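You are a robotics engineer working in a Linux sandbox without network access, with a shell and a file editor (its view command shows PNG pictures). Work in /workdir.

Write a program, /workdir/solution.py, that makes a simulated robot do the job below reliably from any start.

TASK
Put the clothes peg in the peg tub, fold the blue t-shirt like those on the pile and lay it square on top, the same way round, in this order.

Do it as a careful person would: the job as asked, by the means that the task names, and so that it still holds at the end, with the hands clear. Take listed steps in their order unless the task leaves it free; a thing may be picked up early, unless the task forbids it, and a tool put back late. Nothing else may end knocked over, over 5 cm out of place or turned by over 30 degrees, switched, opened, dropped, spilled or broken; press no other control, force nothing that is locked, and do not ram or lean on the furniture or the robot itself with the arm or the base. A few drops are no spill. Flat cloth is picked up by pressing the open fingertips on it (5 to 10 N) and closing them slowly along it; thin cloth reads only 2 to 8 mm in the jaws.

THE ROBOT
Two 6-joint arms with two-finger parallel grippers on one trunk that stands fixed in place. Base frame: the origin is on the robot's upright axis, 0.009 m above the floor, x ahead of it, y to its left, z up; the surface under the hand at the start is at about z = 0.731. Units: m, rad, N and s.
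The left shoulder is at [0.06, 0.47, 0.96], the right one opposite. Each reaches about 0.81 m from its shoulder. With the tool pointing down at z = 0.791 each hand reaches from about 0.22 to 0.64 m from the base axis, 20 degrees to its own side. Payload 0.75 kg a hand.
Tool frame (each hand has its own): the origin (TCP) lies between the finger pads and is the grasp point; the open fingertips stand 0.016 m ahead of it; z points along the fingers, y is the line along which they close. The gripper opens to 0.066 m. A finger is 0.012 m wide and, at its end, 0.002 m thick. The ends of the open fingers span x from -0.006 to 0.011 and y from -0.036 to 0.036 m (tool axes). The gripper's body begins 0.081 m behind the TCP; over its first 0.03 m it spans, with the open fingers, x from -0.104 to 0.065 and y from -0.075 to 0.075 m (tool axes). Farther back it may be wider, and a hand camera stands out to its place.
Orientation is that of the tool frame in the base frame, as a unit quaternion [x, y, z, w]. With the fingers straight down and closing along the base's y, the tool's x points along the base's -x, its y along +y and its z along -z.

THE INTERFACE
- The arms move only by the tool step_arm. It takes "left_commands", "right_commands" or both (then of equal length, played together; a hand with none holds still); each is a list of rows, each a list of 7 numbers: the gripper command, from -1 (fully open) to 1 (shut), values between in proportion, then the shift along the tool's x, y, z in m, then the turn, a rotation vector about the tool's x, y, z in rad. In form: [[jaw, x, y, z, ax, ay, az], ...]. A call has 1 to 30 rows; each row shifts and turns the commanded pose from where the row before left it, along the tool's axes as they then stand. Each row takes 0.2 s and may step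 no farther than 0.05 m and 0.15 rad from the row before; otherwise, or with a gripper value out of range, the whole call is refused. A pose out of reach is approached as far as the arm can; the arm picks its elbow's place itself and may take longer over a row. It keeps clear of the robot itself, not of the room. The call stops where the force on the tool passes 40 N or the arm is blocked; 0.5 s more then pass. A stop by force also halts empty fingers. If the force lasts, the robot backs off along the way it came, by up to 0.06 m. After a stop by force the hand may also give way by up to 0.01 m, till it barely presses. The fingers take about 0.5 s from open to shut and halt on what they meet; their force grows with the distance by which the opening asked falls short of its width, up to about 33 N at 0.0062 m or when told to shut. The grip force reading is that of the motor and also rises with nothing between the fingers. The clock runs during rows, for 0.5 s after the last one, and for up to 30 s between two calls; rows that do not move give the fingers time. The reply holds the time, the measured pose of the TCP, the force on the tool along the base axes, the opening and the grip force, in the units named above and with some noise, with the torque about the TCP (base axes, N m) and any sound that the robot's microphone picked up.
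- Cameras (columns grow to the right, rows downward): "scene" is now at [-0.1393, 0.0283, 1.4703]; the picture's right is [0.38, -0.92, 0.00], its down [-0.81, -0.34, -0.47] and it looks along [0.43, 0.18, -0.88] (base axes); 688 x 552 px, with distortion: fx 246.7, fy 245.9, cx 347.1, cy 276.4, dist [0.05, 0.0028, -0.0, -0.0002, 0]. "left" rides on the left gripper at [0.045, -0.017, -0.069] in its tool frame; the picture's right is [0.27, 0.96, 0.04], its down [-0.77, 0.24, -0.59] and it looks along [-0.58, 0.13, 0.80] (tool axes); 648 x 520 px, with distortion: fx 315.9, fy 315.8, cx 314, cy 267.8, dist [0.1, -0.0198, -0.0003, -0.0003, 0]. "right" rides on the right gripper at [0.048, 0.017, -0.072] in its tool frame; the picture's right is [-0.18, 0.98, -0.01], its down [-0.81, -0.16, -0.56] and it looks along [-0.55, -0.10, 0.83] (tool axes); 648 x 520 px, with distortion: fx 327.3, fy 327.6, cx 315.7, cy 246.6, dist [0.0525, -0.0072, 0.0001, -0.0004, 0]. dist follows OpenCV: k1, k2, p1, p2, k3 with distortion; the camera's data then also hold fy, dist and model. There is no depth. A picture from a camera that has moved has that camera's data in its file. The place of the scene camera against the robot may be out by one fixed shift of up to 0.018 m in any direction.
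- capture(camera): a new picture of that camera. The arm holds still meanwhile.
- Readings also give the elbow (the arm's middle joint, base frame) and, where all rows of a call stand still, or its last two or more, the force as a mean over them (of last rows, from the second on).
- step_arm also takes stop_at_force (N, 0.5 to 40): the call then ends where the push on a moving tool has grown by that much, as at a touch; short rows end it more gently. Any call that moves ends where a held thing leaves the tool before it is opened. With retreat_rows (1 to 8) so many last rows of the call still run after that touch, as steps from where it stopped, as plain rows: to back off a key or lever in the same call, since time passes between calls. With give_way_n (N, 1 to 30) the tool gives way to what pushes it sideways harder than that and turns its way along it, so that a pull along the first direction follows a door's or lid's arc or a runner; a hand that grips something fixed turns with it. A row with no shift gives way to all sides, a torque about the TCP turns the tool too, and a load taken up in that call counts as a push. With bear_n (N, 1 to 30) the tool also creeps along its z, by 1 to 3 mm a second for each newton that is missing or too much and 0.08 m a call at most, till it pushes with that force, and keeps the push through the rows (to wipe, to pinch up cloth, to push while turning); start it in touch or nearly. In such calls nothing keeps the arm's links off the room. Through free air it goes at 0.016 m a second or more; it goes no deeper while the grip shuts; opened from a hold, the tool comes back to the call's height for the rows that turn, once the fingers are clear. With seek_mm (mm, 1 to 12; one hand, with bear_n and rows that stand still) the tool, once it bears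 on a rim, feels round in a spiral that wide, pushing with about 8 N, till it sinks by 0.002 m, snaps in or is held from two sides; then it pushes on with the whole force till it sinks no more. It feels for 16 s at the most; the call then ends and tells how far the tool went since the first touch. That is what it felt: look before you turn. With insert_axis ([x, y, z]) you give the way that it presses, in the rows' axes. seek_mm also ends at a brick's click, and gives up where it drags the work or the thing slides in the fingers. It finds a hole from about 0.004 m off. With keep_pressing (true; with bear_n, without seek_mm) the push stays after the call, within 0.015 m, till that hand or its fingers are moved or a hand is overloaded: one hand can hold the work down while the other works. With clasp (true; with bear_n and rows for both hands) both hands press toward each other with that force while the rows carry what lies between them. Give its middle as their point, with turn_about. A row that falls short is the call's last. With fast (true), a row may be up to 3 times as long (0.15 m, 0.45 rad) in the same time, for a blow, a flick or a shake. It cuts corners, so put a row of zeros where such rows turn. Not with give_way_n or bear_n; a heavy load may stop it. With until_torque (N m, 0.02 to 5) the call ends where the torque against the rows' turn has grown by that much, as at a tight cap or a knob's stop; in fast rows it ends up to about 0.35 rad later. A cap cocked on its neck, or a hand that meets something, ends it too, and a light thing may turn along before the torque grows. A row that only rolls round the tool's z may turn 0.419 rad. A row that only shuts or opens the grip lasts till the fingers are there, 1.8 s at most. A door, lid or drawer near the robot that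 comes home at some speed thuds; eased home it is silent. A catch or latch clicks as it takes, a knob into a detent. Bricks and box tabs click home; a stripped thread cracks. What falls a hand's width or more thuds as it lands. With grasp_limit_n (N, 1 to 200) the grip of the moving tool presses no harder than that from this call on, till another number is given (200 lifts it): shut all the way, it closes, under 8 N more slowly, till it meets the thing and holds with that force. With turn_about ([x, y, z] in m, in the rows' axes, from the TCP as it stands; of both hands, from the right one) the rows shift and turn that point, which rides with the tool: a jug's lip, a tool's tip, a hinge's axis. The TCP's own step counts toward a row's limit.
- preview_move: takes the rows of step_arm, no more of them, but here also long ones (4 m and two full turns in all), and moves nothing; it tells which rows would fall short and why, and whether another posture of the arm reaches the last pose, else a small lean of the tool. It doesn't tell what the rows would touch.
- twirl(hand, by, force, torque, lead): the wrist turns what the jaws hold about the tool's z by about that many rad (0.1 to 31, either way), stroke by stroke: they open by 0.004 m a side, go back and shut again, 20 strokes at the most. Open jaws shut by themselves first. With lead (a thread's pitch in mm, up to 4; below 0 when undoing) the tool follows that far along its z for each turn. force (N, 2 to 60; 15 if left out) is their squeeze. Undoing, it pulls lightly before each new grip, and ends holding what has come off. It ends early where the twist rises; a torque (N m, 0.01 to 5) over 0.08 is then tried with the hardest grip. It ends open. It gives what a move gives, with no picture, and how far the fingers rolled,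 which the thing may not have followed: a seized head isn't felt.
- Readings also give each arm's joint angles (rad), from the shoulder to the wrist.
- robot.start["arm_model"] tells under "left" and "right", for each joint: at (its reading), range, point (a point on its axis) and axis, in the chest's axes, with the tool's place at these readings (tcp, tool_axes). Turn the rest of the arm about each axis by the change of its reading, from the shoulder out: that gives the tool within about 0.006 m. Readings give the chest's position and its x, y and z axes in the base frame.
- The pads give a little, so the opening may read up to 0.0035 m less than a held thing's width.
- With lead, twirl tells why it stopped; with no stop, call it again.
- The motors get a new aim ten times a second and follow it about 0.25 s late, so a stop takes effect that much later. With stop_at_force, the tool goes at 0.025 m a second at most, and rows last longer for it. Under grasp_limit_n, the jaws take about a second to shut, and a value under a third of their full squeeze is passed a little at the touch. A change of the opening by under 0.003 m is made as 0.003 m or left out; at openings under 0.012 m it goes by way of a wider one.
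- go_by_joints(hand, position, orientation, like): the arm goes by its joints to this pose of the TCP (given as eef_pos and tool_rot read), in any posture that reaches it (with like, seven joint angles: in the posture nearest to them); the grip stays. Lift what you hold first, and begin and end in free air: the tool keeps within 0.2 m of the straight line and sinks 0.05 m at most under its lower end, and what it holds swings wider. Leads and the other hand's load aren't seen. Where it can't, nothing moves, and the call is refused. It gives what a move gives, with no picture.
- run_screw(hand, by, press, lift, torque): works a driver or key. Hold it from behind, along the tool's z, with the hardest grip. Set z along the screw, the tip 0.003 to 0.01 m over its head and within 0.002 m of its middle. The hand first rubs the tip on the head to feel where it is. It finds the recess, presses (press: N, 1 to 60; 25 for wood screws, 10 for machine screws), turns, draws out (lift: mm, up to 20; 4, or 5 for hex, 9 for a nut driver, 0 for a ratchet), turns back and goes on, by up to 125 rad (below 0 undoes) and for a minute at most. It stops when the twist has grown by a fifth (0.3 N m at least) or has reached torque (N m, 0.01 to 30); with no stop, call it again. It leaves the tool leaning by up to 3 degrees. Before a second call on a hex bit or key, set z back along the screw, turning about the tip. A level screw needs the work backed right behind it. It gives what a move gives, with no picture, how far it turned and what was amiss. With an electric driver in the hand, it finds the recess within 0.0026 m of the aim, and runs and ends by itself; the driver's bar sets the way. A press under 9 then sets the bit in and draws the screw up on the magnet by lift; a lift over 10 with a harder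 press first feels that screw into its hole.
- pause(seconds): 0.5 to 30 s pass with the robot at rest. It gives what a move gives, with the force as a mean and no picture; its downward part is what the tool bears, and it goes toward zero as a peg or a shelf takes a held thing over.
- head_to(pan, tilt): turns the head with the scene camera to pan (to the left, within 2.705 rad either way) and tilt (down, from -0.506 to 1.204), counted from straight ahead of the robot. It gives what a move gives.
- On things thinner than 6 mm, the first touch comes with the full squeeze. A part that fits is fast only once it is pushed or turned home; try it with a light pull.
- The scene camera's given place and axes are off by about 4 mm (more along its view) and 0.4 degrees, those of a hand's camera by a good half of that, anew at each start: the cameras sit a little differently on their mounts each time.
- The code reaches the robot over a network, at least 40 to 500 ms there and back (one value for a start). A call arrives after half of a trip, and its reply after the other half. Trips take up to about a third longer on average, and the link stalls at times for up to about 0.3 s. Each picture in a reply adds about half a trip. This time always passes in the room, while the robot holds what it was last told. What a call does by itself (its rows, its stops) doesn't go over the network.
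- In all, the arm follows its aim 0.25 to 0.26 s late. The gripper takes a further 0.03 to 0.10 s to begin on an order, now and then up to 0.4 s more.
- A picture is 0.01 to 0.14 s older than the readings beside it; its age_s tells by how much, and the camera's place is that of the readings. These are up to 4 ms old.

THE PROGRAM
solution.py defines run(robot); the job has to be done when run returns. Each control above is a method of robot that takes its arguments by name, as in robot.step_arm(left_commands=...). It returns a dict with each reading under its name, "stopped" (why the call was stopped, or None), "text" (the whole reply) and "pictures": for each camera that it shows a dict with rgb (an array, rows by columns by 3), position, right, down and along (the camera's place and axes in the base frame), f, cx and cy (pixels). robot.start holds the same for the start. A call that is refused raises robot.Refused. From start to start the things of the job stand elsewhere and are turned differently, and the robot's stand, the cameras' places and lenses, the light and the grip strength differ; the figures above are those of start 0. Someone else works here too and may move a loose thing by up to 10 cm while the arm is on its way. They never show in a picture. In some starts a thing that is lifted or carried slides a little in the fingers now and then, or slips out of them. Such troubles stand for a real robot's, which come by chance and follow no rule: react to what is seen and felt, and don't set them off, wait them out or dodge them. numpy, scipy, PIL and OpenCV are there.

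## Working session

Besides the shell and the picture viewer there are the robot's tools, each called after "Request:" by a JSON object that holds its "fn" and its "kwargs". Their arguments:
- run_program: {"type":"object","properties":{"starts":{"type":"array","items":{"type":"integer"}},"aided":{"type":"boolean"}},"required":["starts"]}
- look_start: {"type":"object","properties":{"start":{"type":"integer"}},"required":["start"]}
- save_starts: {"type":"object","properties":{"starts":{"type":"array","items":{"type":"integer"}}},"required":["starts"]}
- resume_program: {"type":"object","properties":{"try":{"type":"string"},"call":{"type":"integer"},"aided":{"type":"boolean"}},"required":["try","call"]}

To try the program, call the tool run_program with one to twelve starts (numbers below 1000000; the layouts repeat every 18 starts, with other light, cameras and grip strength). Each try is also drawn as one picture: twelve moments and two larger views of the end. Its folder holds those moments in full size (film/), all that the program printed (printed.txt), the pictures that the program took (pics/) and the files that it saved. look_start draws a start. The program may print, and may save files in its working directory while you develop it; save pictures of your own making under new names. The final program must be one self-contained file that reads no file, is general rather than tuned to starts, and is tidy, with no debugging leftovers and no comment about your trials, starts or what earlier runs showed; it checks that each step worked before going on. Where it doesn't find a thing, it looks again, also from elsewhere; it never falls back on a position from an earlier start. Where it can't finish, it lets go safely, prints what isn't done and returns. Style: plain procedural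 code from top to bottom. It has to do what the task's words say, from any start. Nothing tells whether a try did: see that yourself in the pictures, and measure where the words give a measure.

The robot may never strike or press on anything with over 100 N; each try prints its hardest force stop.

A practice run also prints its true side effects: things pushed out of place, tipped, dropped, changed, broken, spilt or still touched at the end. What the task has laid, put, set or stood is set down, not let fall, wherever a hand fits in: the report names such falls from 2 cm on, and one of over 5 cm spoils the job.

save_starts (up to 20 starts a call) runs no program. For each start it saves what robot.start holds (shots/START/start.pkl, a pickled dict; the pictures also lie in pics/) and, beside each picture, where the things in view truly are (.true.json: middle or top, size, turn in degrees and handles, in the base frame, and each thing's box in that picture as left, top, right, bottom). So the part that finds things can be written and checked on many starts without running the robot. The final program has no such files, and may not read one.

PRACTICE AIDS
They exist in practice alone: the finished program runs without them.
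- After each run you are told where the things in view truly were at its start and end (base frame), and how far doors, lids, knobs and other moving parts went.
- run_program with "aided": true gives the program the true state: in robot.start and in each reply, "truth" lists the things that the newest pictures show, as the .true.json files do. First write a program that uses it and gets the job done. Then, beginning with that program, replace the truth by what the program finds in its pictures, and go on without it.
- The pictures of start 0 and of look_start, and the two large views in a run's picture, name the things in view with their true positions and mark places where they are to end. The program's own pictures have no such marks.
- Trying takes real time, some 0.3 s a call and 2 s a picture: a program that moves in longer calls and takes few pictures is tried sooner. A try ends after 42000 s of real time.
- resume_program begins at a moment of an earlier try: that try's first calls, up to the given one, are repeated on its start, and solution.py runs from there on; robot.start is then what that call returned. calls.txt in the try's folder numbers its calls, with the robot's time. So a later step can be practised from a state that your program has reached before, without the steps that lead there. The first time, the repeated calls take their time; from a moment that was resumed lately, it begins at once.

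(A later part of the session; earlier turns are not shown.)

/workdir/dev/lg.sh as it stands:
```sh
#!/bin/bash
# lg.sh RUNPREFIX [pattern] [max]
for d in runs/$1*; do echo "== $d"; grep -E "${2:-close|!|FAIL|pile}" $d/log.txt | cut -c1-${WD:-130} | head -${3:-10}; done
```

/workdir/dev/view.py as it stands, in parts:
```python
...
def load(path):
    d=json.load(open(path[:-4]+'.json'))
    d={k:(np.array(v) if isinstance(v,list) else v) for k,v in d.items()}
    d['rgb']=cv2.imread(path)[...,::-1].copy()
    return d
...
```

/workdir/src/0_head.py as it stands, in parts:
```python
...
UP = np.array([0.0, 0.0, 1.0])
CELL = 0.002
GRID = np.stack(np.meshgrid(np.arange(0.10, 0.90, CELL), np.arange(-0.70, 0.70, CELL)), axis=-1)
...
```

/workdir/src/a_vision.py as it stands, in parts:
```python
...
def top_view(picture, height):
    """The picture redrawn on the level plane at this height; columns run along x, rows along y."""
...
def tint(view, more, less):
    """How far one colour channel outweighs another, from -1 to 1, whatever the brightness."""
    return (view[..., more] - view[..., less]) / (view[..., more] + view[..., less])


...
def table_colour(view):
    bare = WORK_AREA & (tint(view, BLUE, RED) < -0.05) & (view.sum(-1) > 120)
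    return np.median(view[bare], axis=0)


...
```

Request:
{"fn": "run_program", "kwargs": {"starts": [180,182,191,194], "aided": true}}

```text
start 180: the program ran to its end; ended at 197 s after 104 calls; force stops 0; side effects: none; picture: runs/020_start180/film.png
truly, at the start (base frame, m): clothes peg middle [0.473, -0.148, 0.739], turned -20.0 degrees; peg tub top [0.525, 0.372, 0.735], turned -113.0 degrees; blue t-shirt middle [0.422, 0.097, 0.734], its own corners (two of the hem, then the upper outer ends) [[0.66, -0.057, 0.733], [0.641, 0.274, 0.733], [0.289, 0.337, 0.733], [0.39, -0.059, 0.757]], the middle of its top edge [0.221, 0.079, 0.733], 100% lying open; peg tub middle [0.525, 0.372, 0.752], turned -113.0 degrees; vinegar bottle middle [0.403, 0.491, 0.787], turned -99.0 degrees; oil bottle middle [0.29, 0.473, 0.787], turned -74.0 degrees; folded yellow t-shirt middle [0.413, -0.313, 0.762], turned -79.0 degrees; folded white t-shirt middle [0.412, -0.306, 0.741], turned -82.0 degrees; shaker cap middle [0.227, 0.518, 0.741], turned -61.0 degrees; red cap middle [0.48, 0.6, 0.742], turned -106.0 degrees
truly, at the end (base frame, m): clothes peg middle [0.529, 0.372, 0.744], turned 161.0 degrees; peg tub top [0.525, 0.372, 0.735], turned -113.0 degrees; blue t-shirt middle [0.384, -0.298, 0.787], its own corners (two of the hem, then the upper outer ends) [[0.421, -0.231, 0.776], [0.413, -0.367, 0.782], [0.453, -0.292, 0.774], [0.458, -0.283, 0.774]], the middle of its top edge [0.523, -0.266, 0.762], 33% lying open; folded yellow t-shirt middle [0.403, -0.3, 0.762], turned -83.0 degrees; peg tub middle [0.525, 0.372, 0.752], turned -113.0 degrees; cruet leaflet middle [0.678, 0.754, 0.86], turned -85.0 degrees

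start 182: the program ran to its end; ended at 202 s after 103 calls; force stops 0; side effects: none; picture: runs/020_start182/film.png
truly, at the start (base frame, m): clothes peg middle [0.546, -0.133, 0.743], turned 3.0 degrees; peg tub top [0.541, 0.366, 0.739], turned -102.0 degrees; blue t-shirt middle [0.437, 0.065, 0.737], its own corners (two of the hem, then the upper outer ends) [[0.673, -0.096, 0.737], [0.666, 0.237, 0.737], [0.318, 0.315, 0.738], [0.328, -0.189, 0.738]], the middle of its top edge [0.235, 0.061, 0.737], 100% lying open; peg tub middle [0.541, 0.366, 0.754], turned -102.0 degrees; vinegar bottle middle [0.465, 0.481, 0.79], turned -73.0 degrees; oil bottle middle [0.385, 0.476, 0.79], turned -104.0 degrees; shaker cap middle [0.246, 0.43, 0.745], turned -131.0 degrees; red cap middle [0.538, 0.557, 0.746], turned -97.0 degrees; folded yellow t-shirt middle [0.37, -0.349, 0.766], turned -97.0 degrees; folded white t-shirt middle [0.368, -0.351, 0.745], turned -100.0 degrees; cruet stand middle [0.378, 0.609, 0.809], turned -89.0 degrees; green cap middle [0.527, 0.627, 0.746], turned -91.0 degrees; shaker cap middle [0.224, 0.555, 0.745], turned -72.0 degrees; pepper shaker middle [0.256, 0.617, 0.763], turned -100.0 degrees
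truly, at the end (base frame, m): clothes peg middle [0.544, 0.36, 0.747], turned 172.0 degrees; peg tub top [0.543, 0.366, 0.739], turned -102.0 degrees; blue t-shirt middle [0.317, -0.34, 0.784], its own corners (two of the hem, then the upper outer ends) [[0.344, -0.228, 0.74], [0.356, -0.394, 0.782], [0.375, -0.349, 0.777], [0.387, -0.364, 0.793]], the middle of its top edge [0.456, -0.317, 0.778], 34% lying open; vinegar bottle middle [0.465, 0.481, 0.79], turned -73.0 degrees; folded yellow t-shirt middle [0.372, -0.346, 0.766], turned -90.0 degrees; red cap middle [0.538, 0.557, 0.746], turned -97.0 degrees; peg tub middle [0.543, 0.366, 0.754], turned -102.0 degrees; cruet leaflet middle [0.734, 0.712, 0.867], turned -89.0 degrees

start 191: the program ran to its end; ended at 192 s after 99 calls; force stops 0; side effects: none; picture: runs/020_start191/film.png
truly, at the start (base frame, m): clothes peg middle [0.557, -0.247, 0.756], turned -19.0 degrees; peg tub top [0.514, 0.291, 0.752], turned -111.0 degrees; blue t-shirt middle [0.417, -0.033, 0.751], its own corners (two of the hem, then the upper outer ends) [[0.638, -0.214, 0.75], [0.568, -0.014, 0.775], [0.324, 0.23, 0.751], [0.287, -0.273, 0.75]], the middle of its top edge [0.218, -0.015, 0.75], 99% lying open; oil bottle middle [0.366, 0.344, 0.804], turned -129.0 degrees; folded yellow t-shirt middle [0.383, -0.418, 0.779], turned -74.0 degrees; folded white t-shirt middle [0.381, -0.414, 0.758], turned -76.0 degrees; peg tub middle [0.514, 0.291, 0.769], turned -111.0 degrees; vinegar bottle middle [0.442, 0.38, 0.804], turned -94.0 degrees; shaker cap middle [0.251, 0.384, 0.758], turned -48.0 degrees; red cap middle [0.514, 0.405, 0.759], turned -51.0 degrees; shaker cap middle [0.292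, 0.463, 0.758], turned -94.0 degrees
truly, at the end (base frame, m): clothes peg middle [0.514, 0.285, 0.76], turned 162.0 degrees; peg tub top [0.514, 0.291, 0.752], turned -111.0 degrees; blue t-shirt middle [0.367, -0.428, 0.806], its own corners (two of the hem, then the upper outer ends) [[0.379, -0.334, 0.795], [0.444, -0.466, 0.793], [0.444, -0.411, 0.791], [0.425, -0.391, 0.791]], the middle of its top edge [0.487, -0.361, 0.791], 33% lying open; cruet stand middle [0.436, 0.523, 0.823], turned -106.0 degrees; vinegar bottle middle [0.442, 0.38, 0.804], turned -94.0 degrees; red cap middle [0.514, 0.405, 0.759], turned -51.0 degrees; peg tub middle [0.514, 0.291, 0.769], turned -111.0 degrees

start 194: the program ran to its end; ended at 206 s after 106 calls; force stops 0; side effects: child tee is still touched; picture: runs/020_start194/film.png
truly, at the start (base frame, m): clothes peg middle [0.481, -0.272, 0.752], turned -9.0 degrees; peg tub top [0.555, 0.27, 0.747], turned -105.0 degrees; blue t-shirt middle [0.423, -0.048, 0.747], its own corners (two of the hem, then the upper outer ends) [[0.635, -0.234, 0.745], [0.67, 0.098, 0.745], [0.299, 0.167, 0.745], [0.28, -0.279, 0.746]], the middle of its top edge [0.228, -0.018, 0.745], 98% lying open; oil bottle middle [0.366, 0.331, 0.798], turned -41.0 degrees; shaker cap middle [0.289, 0.361, 0.753], turned -102.0 degrees; folded yellow t-shirt middle [0.315, -0.41, 0.775], turned -106.0 degrees; peg tub middle [0.555, 0.27, 0.763], turned -105.0 degrees; vinegar bottle middle [0.528, 0.374, 0.798], turned -111.0 degrees; folded white t-shirt middle [0.313, -0.411, 0.753], turned -108.0 degrees; shaker cap middle [0.314, 0.466, 0.753], turned -110.0 degrees; red cap middle [0.576, 0.422,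 0.754], turned -44.0 degrees; cruet stand middle [0.435, 0.504, 0.816], turned -96.0 degrees; pepper shaker middle [0.299, 0.522, 0.771], turned -139.0 degrees
truly, at the end (base frame, m): clothes peg middle [0.555, 0.272, 0.756], turned 171.0 degrees; peg tub top [0.555, 0.27, 0.747], turned -105.0 degrees; blue t-shirt middle [0.278, -0.411, 0.799], its own corners (two of the hem, then the upper outer ends) [[0.309, -0.307, 0.745], [0.319, -0.47, 0.789], [0.354, -0.437, 0.786], [0.35, -0.392, 0.786]], the middle of its top edge [0.409, -0.464, 0.787], 34% lying open; cruet stand middle [0.435, 0.504, 0.816], turned -96.0 degrees; vinegar bottle middle [0.528, 0.374, 0.798], turned -111.0 degrees; red cap middle [0.576, 0.422, 0.754], turned -44.0 degrees; green cap middle [0.598, 0.514, 0.754], turned -111.0 degrees; peg tub middle [0.555, 0.27, 0.763], turned -105.0 degrees
```

```bash
cd /workdir; cut -c1-170 runs/020_start182/log.txt; WD=170 dev/lg.sh 020 '!|FAIL|TRUE|^strip|^shirt|^cal' 12 | grep -v -A0 xxxx | tail -n 40;  A=""; for s in 180 182 191 194; do A="$A runs/020_start$s -8 -5 -4 -3 -2"; done; W=330 C=5 B="(0.15,0.75,-0.55,0.33)" python3 dev/view.py $A
```

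```text
variant None
  7 press  t 11 r [383, 60, -1] e [-3, -2, -6] ln10 Fz 6.3 mx-0.23 w 66.0 [1.]
cal right 0.7365 [0.388 0.063] [0.393 0.067]
 16 press  t 25 l [384, 67, -2] e [-6, 3, -1] ln10 Fz 9.0 mx0.05 w 66.0 [0.4]
cal left 0.7361 [0.389 0.064] [0.399 0.068]
peg right [ 0.523 -0.132  0.045  2.143  0.     0.   ] {'middle': array([ 0.538, -0.134]), 'heading': np.float64(1.3349080630336232)}
peg right [ 0.538 -0.134  0.045  1.335  1.     0.023] {'middle': array([ 0.538, -0.134]), 'heading': np.float64(1.769142558389575)}
 27 peg    t 39 r [539, -134, 5] e [1, 0, 0] ln0 Fz 1.1 mx-0.04 w 16.6
 28 peg up t 40 r [538, -134, 71] e [0, 0, -4] ln1 Fz -1.0 mx0.00 w 16.6
peg left [  0.442  -0.027   0.045 -86.975   0.686 -12.982] {'middle': array([ 0.446, -0.028]), 'heading': np.float64(89.13685524049805)}
 39 peg    t 59 l [451, -25, 6] e [4, 3, -2] ln15 Fz 1.6 mx-0.01 w 17.8
 40 peg up t 60 l [450, -26, 70] e [4, 2, -8] ln16 Fz -1.1 mx0.03 w 17.8
tub [  0.528   0.356   0.009 -12.      0.     -0.   ] None
 44 rim    t 67 l [530, 357, 36] e [2, 1, 3] ln0 Fz 1.4 mx0.01 w 17.8 0.4
 45 in tub t 68 l [528, 358, 14] e [0, 2, 5] ln0 Fz 4.1 mx0.05 w 17.8
inside {'middle': array([0.532, 0.354]), 'heading': np.float64(-12.307909728017933)}
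mark peg 50 t 74.5 wall 113
shirt [0.656 0.067] 180.57 0.99 0.99 reach 0.718
pose left [0.319 0.152] -49 0 0
pose right [ 0.568 -0.053] 39 0 25
 55 press  t 82 l [317, 154, 1] e [-3, 2, -1] ln0 Fz 6.5 mx0.12 w 49.7 [1.4 0.7]
 55 press  t 82 r [567, -51, 6] e [-1, 2, 4] ln25 Fz 8.1 mx-0.17 w 50.4 [1.4 0.7]
 56 slid   t 84 l [363, 128, 1] e [-1, -2, -1] ln0 Fz 3.7 mx0.05 w 49.9
 56 slid   t 84 r [553, -127, 7] e [1, 6, 5] ln25 Fz 5.2 mx0.14 w 49.4
shirt [ 0.668 -0.033] 166.93 0.98 0.97 reach 0.66
pose left [ 0.259 -0.034] -13 0 -5
pose right [ 0.609 -0.116] -13 0 35
 65 press  t 99 l [257, -32, 2] e [-2, 2, -3] ln5 Fz 8.5 mx0.15 w 44.4 [0.8 1.3]
 65 press  t101 r [609, -114, 0] e [1, 1, 1] ln35 Fz 10.6 mx0.18 w 44.4 [0.8 1.3]
 66 close  t106 l [258, -32, 1] e [-1, 2, -4] ln5 Fz 8.7 mx-0.04 w 6.0
 66 close  t106 r [609, -113, 0] e [0, 3, 1] ln35 Fz 9.2 mx0.03 w 6.0
 67 raise  t108 l [258, -32, 13] e [-1, 2, -7] ln5 Fz -1.5 mx0.04 w 3.6
 67 raise  t108 r [607, -115, 16] e [-2, 1, -4] ln35 Fz -1.1 mx0.04 w 2.9
 69 carry  t117 l [440, 181, 401] e [0, 0, 1] ln10 Fz -2.5 mx0.03 w 3.4
 69 carry  t117 r [441, -181, 404] e [1, 1, 4] ln10 Fz 1.8 mx0.03 w 2.6
 70 carry  t121 l [613, 165, 377] e [0, 0, -3] ln41 Fz -2.1 mx0.05 w 3.4
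 70 carry  t121 r [256, 159, 381] e [6, -6, 1] ln48 Fz -1.9 mx0.07 w 2.6
 71 carry  t124 l [611, -34, 143] e [-2, 1, -2] ln50 Fz 0.3 mx0.08 w 3.4
 71 carry  t124 r [254, -40, 143] e [4, -5, -2] ln0 Fz -1.6 mx-0.05 w 2.6
 72 carry  t127 l [616, 165, 21] e [3, 0, 1] ln13 Fz 0.8 mx-0.03 w 3.4
 72 carry  t127 r [257, 157, 17] e [7, -8, -3] ln22 Fz 0.6 mx0.08 w 2.6
 79 pushed t146 r [371, -258, 19] e [9, -4, 6] ln25 Fz 7.8 mx-0.05 w 65.5
mark strip 81 t 136.8 wall 484
pile [ 0.372 -0.154] 0 home [ 0.35  -0.342] -6
strip 0 [208, 647] w [198, 178, 180, 184, 186, 186, 184, 181, 180] mid [101, 89, 89, 87, 88, 88, 91, 92, 97]
 86 press  t160 l [414, 153, 9] e [2, 2, 1] ln30 Fz 10.7 mx-0.19 w 60.2 [1.3 1.4]
 86 press  t160 r [411, 22, 7] e [-1, 0, -1] ln30 Fz 10.8 mx-0.08 w 59.8 [1.3 1.4]
 87 close  t162 l [415, 152, 9] e [3, 1, 1] ln30 Fz 10.6 mx0.00 w 6.0
 87 close  t162 r [413, 24, 7] e [1, 2, -1] ln30 Fz 7.3 mx0.02 w 4.8
 88 raise  t164 l [416, 150, 21] e [3, -1, 1] ln30 Fz -1.6 mx-0.06 w 5.5
 88 raise  t164 r [412, 25, 17] e [0, 3, -3] ln30 Fz -1.9 mx-0.04 w 4.8
 89 carry  t167 l [414, 153, 323] e [1, -1, 3] ln30 Fz -1.2 mx-0.04 w 5.5
 89 carry  t167 r [411, 22, 329] e [-1, 2, 9] ln32 Fz -2.1 mx0.00 w 4.8
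 91 carry  t170 l [480, -89, 318] e [-2, -2, 7] ln52 Fz -0.2 mx0.04 w 5.3
 91 carry  t170 r [485, -221, 312] e [3, -1, 1] ln30 Fz 0.7 mx-0.04 w 4.8
 92 carry  t175 l [276, -90, 73] e [1, -3, 4] ln30 Fz 1.0 mx-0.08 w 5.5
 92 carry  t175 r [279, -220, 68] e [4, 1, -1] ln30 Fz 0.8 mx-0.03 w 4.8
TRUE corners [[76, -98], [91, 88], [-135, 91], [-153, -86]] neck [84, 30] own [[-29, 121], [-15, -48], [3, -3], [16, -17]] top 43
mark laid 95 t 185.4 wall 783
 98 pushed t194 r [361, -244, 13] e [0, 3, 0] ln8 Fz -1.9 mx-0.02 w 65.8
end wall 836
== runs/020_start180
cal right 0.7355 [0.382 0.092] [0.382 0.098]
cal left 0.7311 [0.384 0.094] [0.388 0.102]
shirt [0.647 0.111] 184.1 0.98 0.78 reach 0.742
shirt [ 0.664 -0.016] 165.98 0.96 0.61 reach 0.666
strip -1 [216, 633] w [166, 175, 179, 182, 186, 186, 186, 184, 182] mid [107, 106, 104, 103, 102, 102, 105, 107, 110]
TRUE corners [[-109, -87], [117, -77], [91, 110], [-116, 88]] neck [123, 19] own [[26, 70], [2, -67], [51, 3], [57, 9]] top 45
== runs/020_start182
cal right 0.7365 [0.388 0.063] [0.393 0.067]
cal left 0.7361 [0.389 0.064] [0.399 0.068]
shirt [0.656 0.067] 180.57 0.99 0.99 reach 0.718
shirt [ 0.668 -0.033] 166.93 0.98 0.97 reach 0.66
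strip 0 [208, 647] w [198, 178, 180, 184, 186, 186, 184, 181, 180] mid [101, 89, 89, 87, 88, 88, 91, 92, 97]
TRUE corners [[76, -98], [91, 88], [-135, 91], [-153, -86]] neck [84, 30] own [[-29, 121], [-15, -48], [3, -3], [16, -17]] top 43
== runs/020_start191
cal right 0.7483 [ 0.374 -0.023] [ 0.383 -0.028]
cal left 0.7483 [ 0.377 -0.021] [ 0.38  -0.028]
shirt [ 0.642 -0.039] 176.24 0.99 0.8 reach 0.64
shirt [ 0.665 -0.039] 171.19 0.98 0.78 reach 0.655
strip 0 [215, 644] w [178, 178, 172, 174, 174, 174, 172, 172, 170] mid [90, 90, 88, 89, 89, 89, 90, 91, 94]
TRUE corners [[-119, -82], [90, -108], [85, 107], [-128, 84]] neck [108, 11] own [[23, 84], [25, -66], [47, -16], [38, 11]] top 50
== runs/020_start194
cal right 0.7435 [ 0.383 -0.041] [ 0.386 -0.047]
cal left 0.7446 [ 0.383 -0.041] [ 0.382 -0.042]
shirt [ 0.653 -0.071] 173.97 1.0 0.76 reach 0.625
shirt [ 0.669 -0.054] 171.71 0.99 0.79 reach 0.646
shirt [ 0.671 -0.053] 169.22 0.99 0.78 reach 0.646
strip 0 [208, 638] w [188, 186, 185, 182, 184, 186, 182, 182, 178] mid [94, 93, 90, 89, 88, 89, 91, 93, 95]
TRUE corners [[103, -81], [87, 95], [-128, 107], [-113, -98]] neck [110, -2] own [[-37, 104], [27, -40], [49, 4], [29, 45]] top 45
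```

View /workdir/dev/t.png

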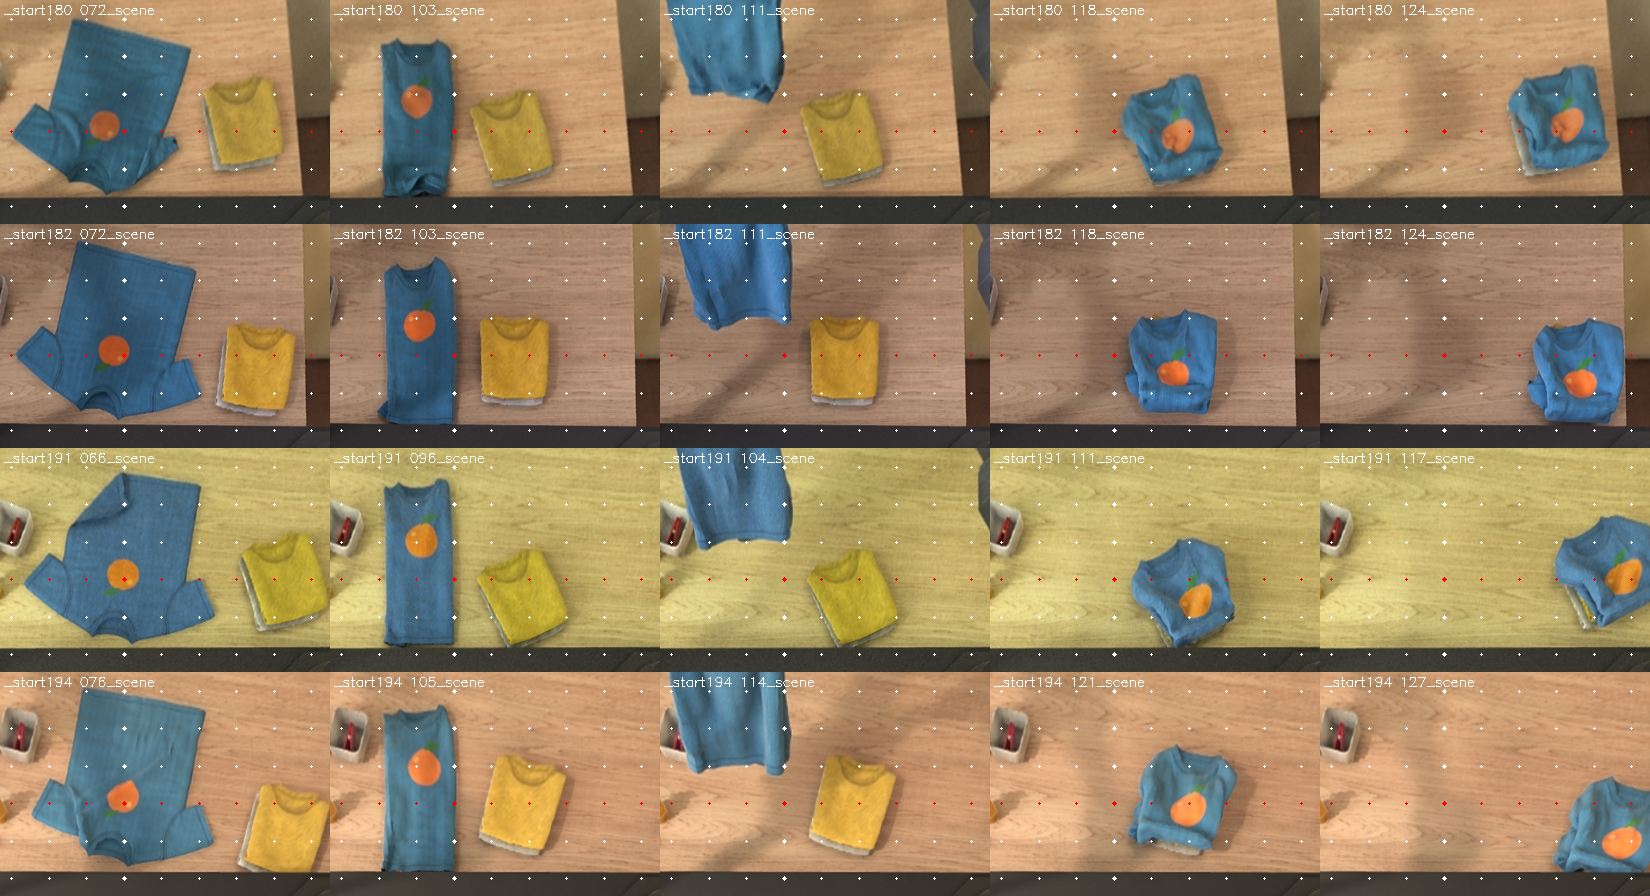

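```bash
cd /workdir && ls runs/020_start191/film runs/020_start182/film runs/020_start180/film runs/020_start194/film | tr '\n' ' '; python3 -c "
import cv2,glob
print(cv2.imread('runs/020_start191/film.png').shape, cv2.imread(glob.glob('runs/020_start191/film/*')[0]).shape)
import pickle,numpy as np
for s in (180,182,191,194):
    P=pickle.load(open(f'runs/020_start{s}/pics.pkl','rb'))
    for k,v in P.items():
        t=[t for t in v[3] if t['name']=='blue t-shirt']
        if t and t[0]['top_z']>1: print(s,k,[a[:3].round(3).tolist() for a in v[2]],t[0]['own_corners'],t[0]['neck'])
print(t)
"
```

```text
runs/020_start180/film: 00_0s.png 01_18s.png 02_31s.png 03_45s.png 04_58s.png 05_75s.png 06_97s.png 07_120s.png 08_145s.png 09_164s.png 10_194s.png 11_197s.png  runs/020_start182/film: 00_0s.png 01_17s.png 02_30s.png 03_50s.png 04_56s.png 05_75s.png 06_89s.png 07_121s.png 08_137s.png 09_162s.png 10_186s.png 11_202s.png  runs/020_start191/film: 00_0s.png 01_14s.png 02_30s.png 03_45s.png 04_58s.png 05_74s.png 06_98s.png 07_118s.png 08_137s.png 09_153s.png 10_186s.png 11_192s.png  runs/020_start194/film: 00_0s.png 01_15s.png 02_27s.png 03_45s.png 04_64s.png 05_75s.png 06_95s.png 07_111s.png 08_140s.png 09_169s.png 10_188s.png 11_206s.png (1000, 1280, 3) (400, 640, 3)
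180 91 [[0.401, 0.162, 0.32], [0.399, 0.03, 0.32]] [[0.396, 0.157, 0.883], [0.382, 0.036, 0.898], [0.395, 0.106, 0.871], [0.41, 0.092, 0.869]] [0.425, 0.114, 0.824]
182 90 [[0.412, 0.154, 0.32], [0.412, 0.02, 0.32]] [[0.407, 0.189, 0.877], [0.406, 0.045, 0.894], [0.421, 0.09, 0.893], [0.429, 0.049, 0.923]] [0.465, 0.108, 0.853]
191 86 [[0.408, 0.152, 0.32], [0.409, 0.03, 0.32]] [[0.392, 0.148, 0.893], [0.401, 0.036, 0.899], [0.397, 0.087, 0.873], [0.41, 0.078, 0.9]] [0.43, 0.101, 0.858]
194 93 [[0.403, 0.154, 0.32], [0.403, 0.023, 0.32]] [[0.385, 0.191, 0.896], [0.386, 0.063, 0.894], [0.388, 0.11, 0.886], [0.397, 0.098, 0.892]] [0.423, 0.082, 0.849]
[{'name': 'blue t-shirt', 'centre': [0.278, -0.411, 0.799], 'corners': [[0.406, -0.521, 0.786], [0.422, -0.365, 0.782], [0.223, -0.279, 0.776], [0.175, -0.475, 0.81]], 'top_z': 0.829, 'own_corners': [[0.309, -0.307, 0.745], [0.319, -0.47, 0.789], [0.354, -0.437, 0.786], [0.35, -0.392, 0.786]], 'lies_open': 0.34, 'neck': [0.409, -0.464, 0.787]}]
```

View /workdir/runs/020_start191/film.png

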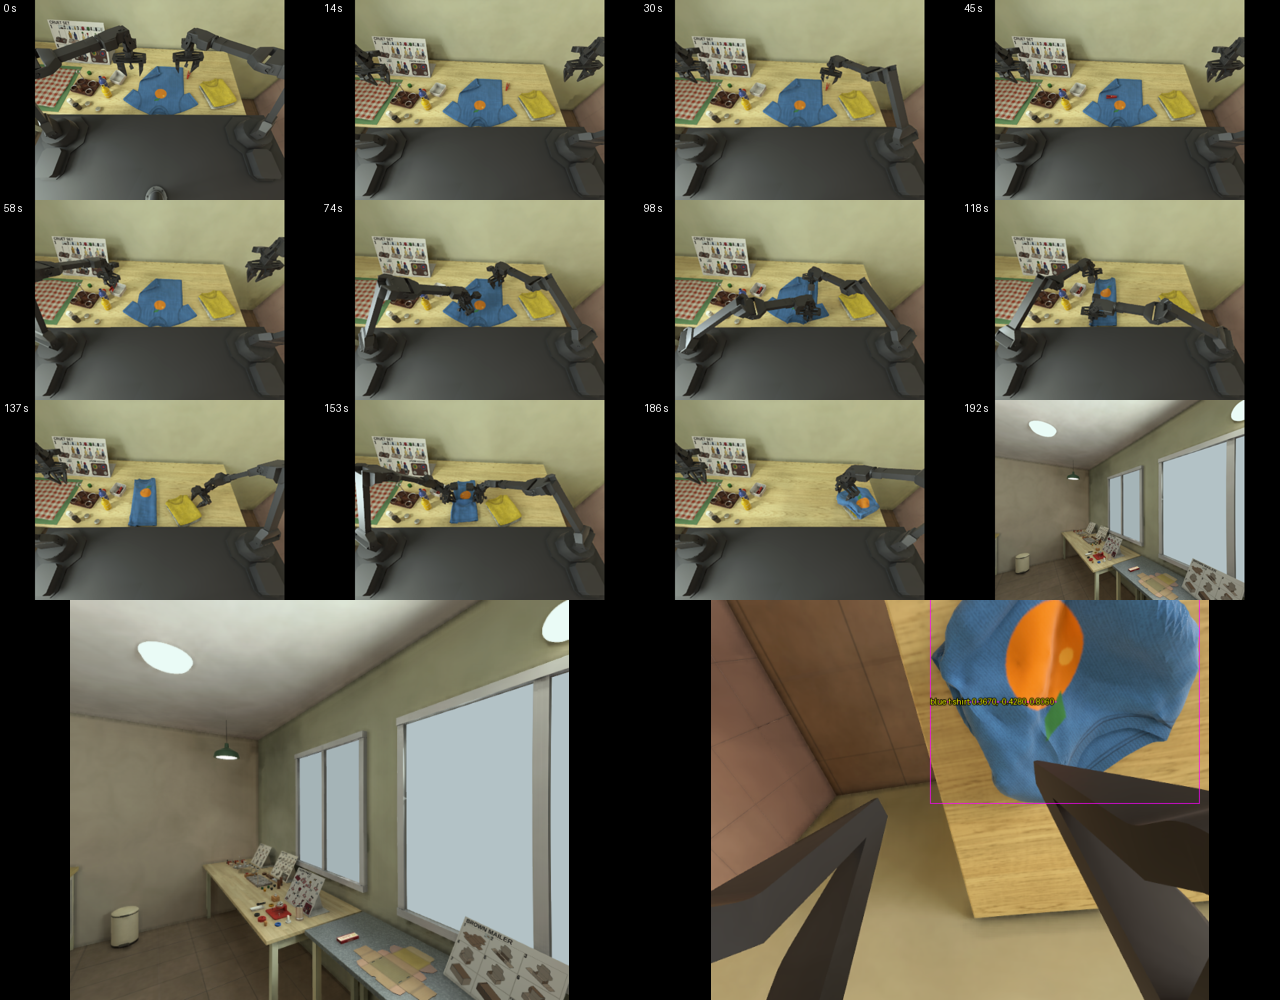

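```bash
cd /workdir && grep -h -E "^tub|inside|rim|in tub" runs/020*/log.txt | cut -c1-150; cat > dev/common.py <<'E'
import sys,glob,pickle,json,os
sys.path.insert(0,'/workdir/dev')
from view import load
exec(open('/workdir/src/0_head.py').read()+open('/workdir/src/a_vision.py').read())
def pics(run):
    """[(camera, picture in work frame, aims, truth)] of a debug run"""
    P=pickle.load(open(run+'/pics.pkl','rb')); F=[f for f in sorted(glob.glob(run+'/pics/*.png')) if '/000_' not in f][-len(P):]; out=[]
    for (k,(cam,sh,aims,tr)),f in zip(P.items(),F):
        assert cam in f
        p=load(f); p['position']=p['position']-(UP*sh[1] if cam=='scene' else sh[cam=='right']); p['file']=f
        out.append((cam,p,aims,{t['name']:t for t in tr or [] if 'centre' in t}))
    return out
def crop(a,c,h,size=200):
    j,i=np.int32((np.array(c[:2])-GRID[0,0])/CELL); a=np.pad(a,[(150,150)]*2+[(0,0)]*(a.ndim-2))[150+i-h:150+i+h,150+j-h:150+j+h]
    a=np.uint8(np.clip(a if a.ndim==3 else np.dstack([a]*3),0,255)); return cv2.resize(a.transpose(1,0,2)[::-1,::-1],(size,size),interpolation=cv2.INTER_CUBIC)
def save(im): cv2.imwrite('/workdir/dev/t.png',im[...,::-1])
E
cat > /tmp/v5.py <<'E'
exec(open('dev/common.py').read())
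rows=[]
for run in sorted(glob.glob('runs/020_*')):
    L=[x for x in pics(run) if x[0]=='left']; r=[]
    for cam,p,aims,tr in L[-2:]:
        v=top_view(p,.04); r+=[cv2.resize(p['rgb'][::-1,::-1],(250,200)),crop(v,aims[0],70),crop((tint(v,2,0)-tint(table_colour(v),2,0))*600+60,aims[0],70)]
    rows.append(np.hstack(r))
save(np.vstack(rows))
E
python3 /tmp/v5.py
```

```text
tub [  0.52    0.368   0.009 -22.      0.     -0.   ] None
 45 rim    t 67 l [518, 368, 32] e [-2, 0, -1] ln0 Fz 0.4 mx-0.01 w 15.5 0.5
 46 in tub t 68 l [520, 368, 12] e [0, 0, 3] ln0 Fz 2.8 mx-0.01 w 15.5
inside {'middle': array([0.524, 0.367]), 'heading': np.float64(-20.968243265884666)}
tub [  0.528   0.356   0.009 -12.      0.     -0.   ] None
 44 rim    t 67 l [530, 357, 36] e [2, 1, 3] ln0 Fz 1.4 mx0.01 w 17.8 0.4
 45 in tub t 68 l [528, 358, 14] e [0, 2, 5] ln0 Fz 4.1 mx0.05 w 17.8
inside {'middle': array([0.532, 0.354]), 'heading': np.float64(-12.307909728017933)}
tub [  0.504   0.29    0.009 -21.      0.     -0.   ] None
 40 rim    t 61 l [503, 290, 34] e [-1, 0, 1] ln0 Fz 0.7 mx-0.02 w 18.0 -0.3
 41 in tub t 62 l [504, 290, 11] e [0, 0, 2] ln0 Fz 0.0 mx-0.03 w 18.0
inside {'middle': array([0.514, 0.294]), 'heading': np.float64(-18.99561433475904)}
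tub [  0.552   0.27    0.009 -12.      0.     -0.   ] None
 39 rim    t 61 l [555, 268, 35] e [3, -2, 2] ln0 Fz 0.0 mx0.01 w 17.3 0.4
 40 in tub t 63 l [554, 269, 11] e [2, -1, 2] ln0 Fz 0.2 mx-0.01 w 17.3
inside {'middle': array([0.558, 0.273]), 'heading': np.float64(-12.48020385728239)}
```

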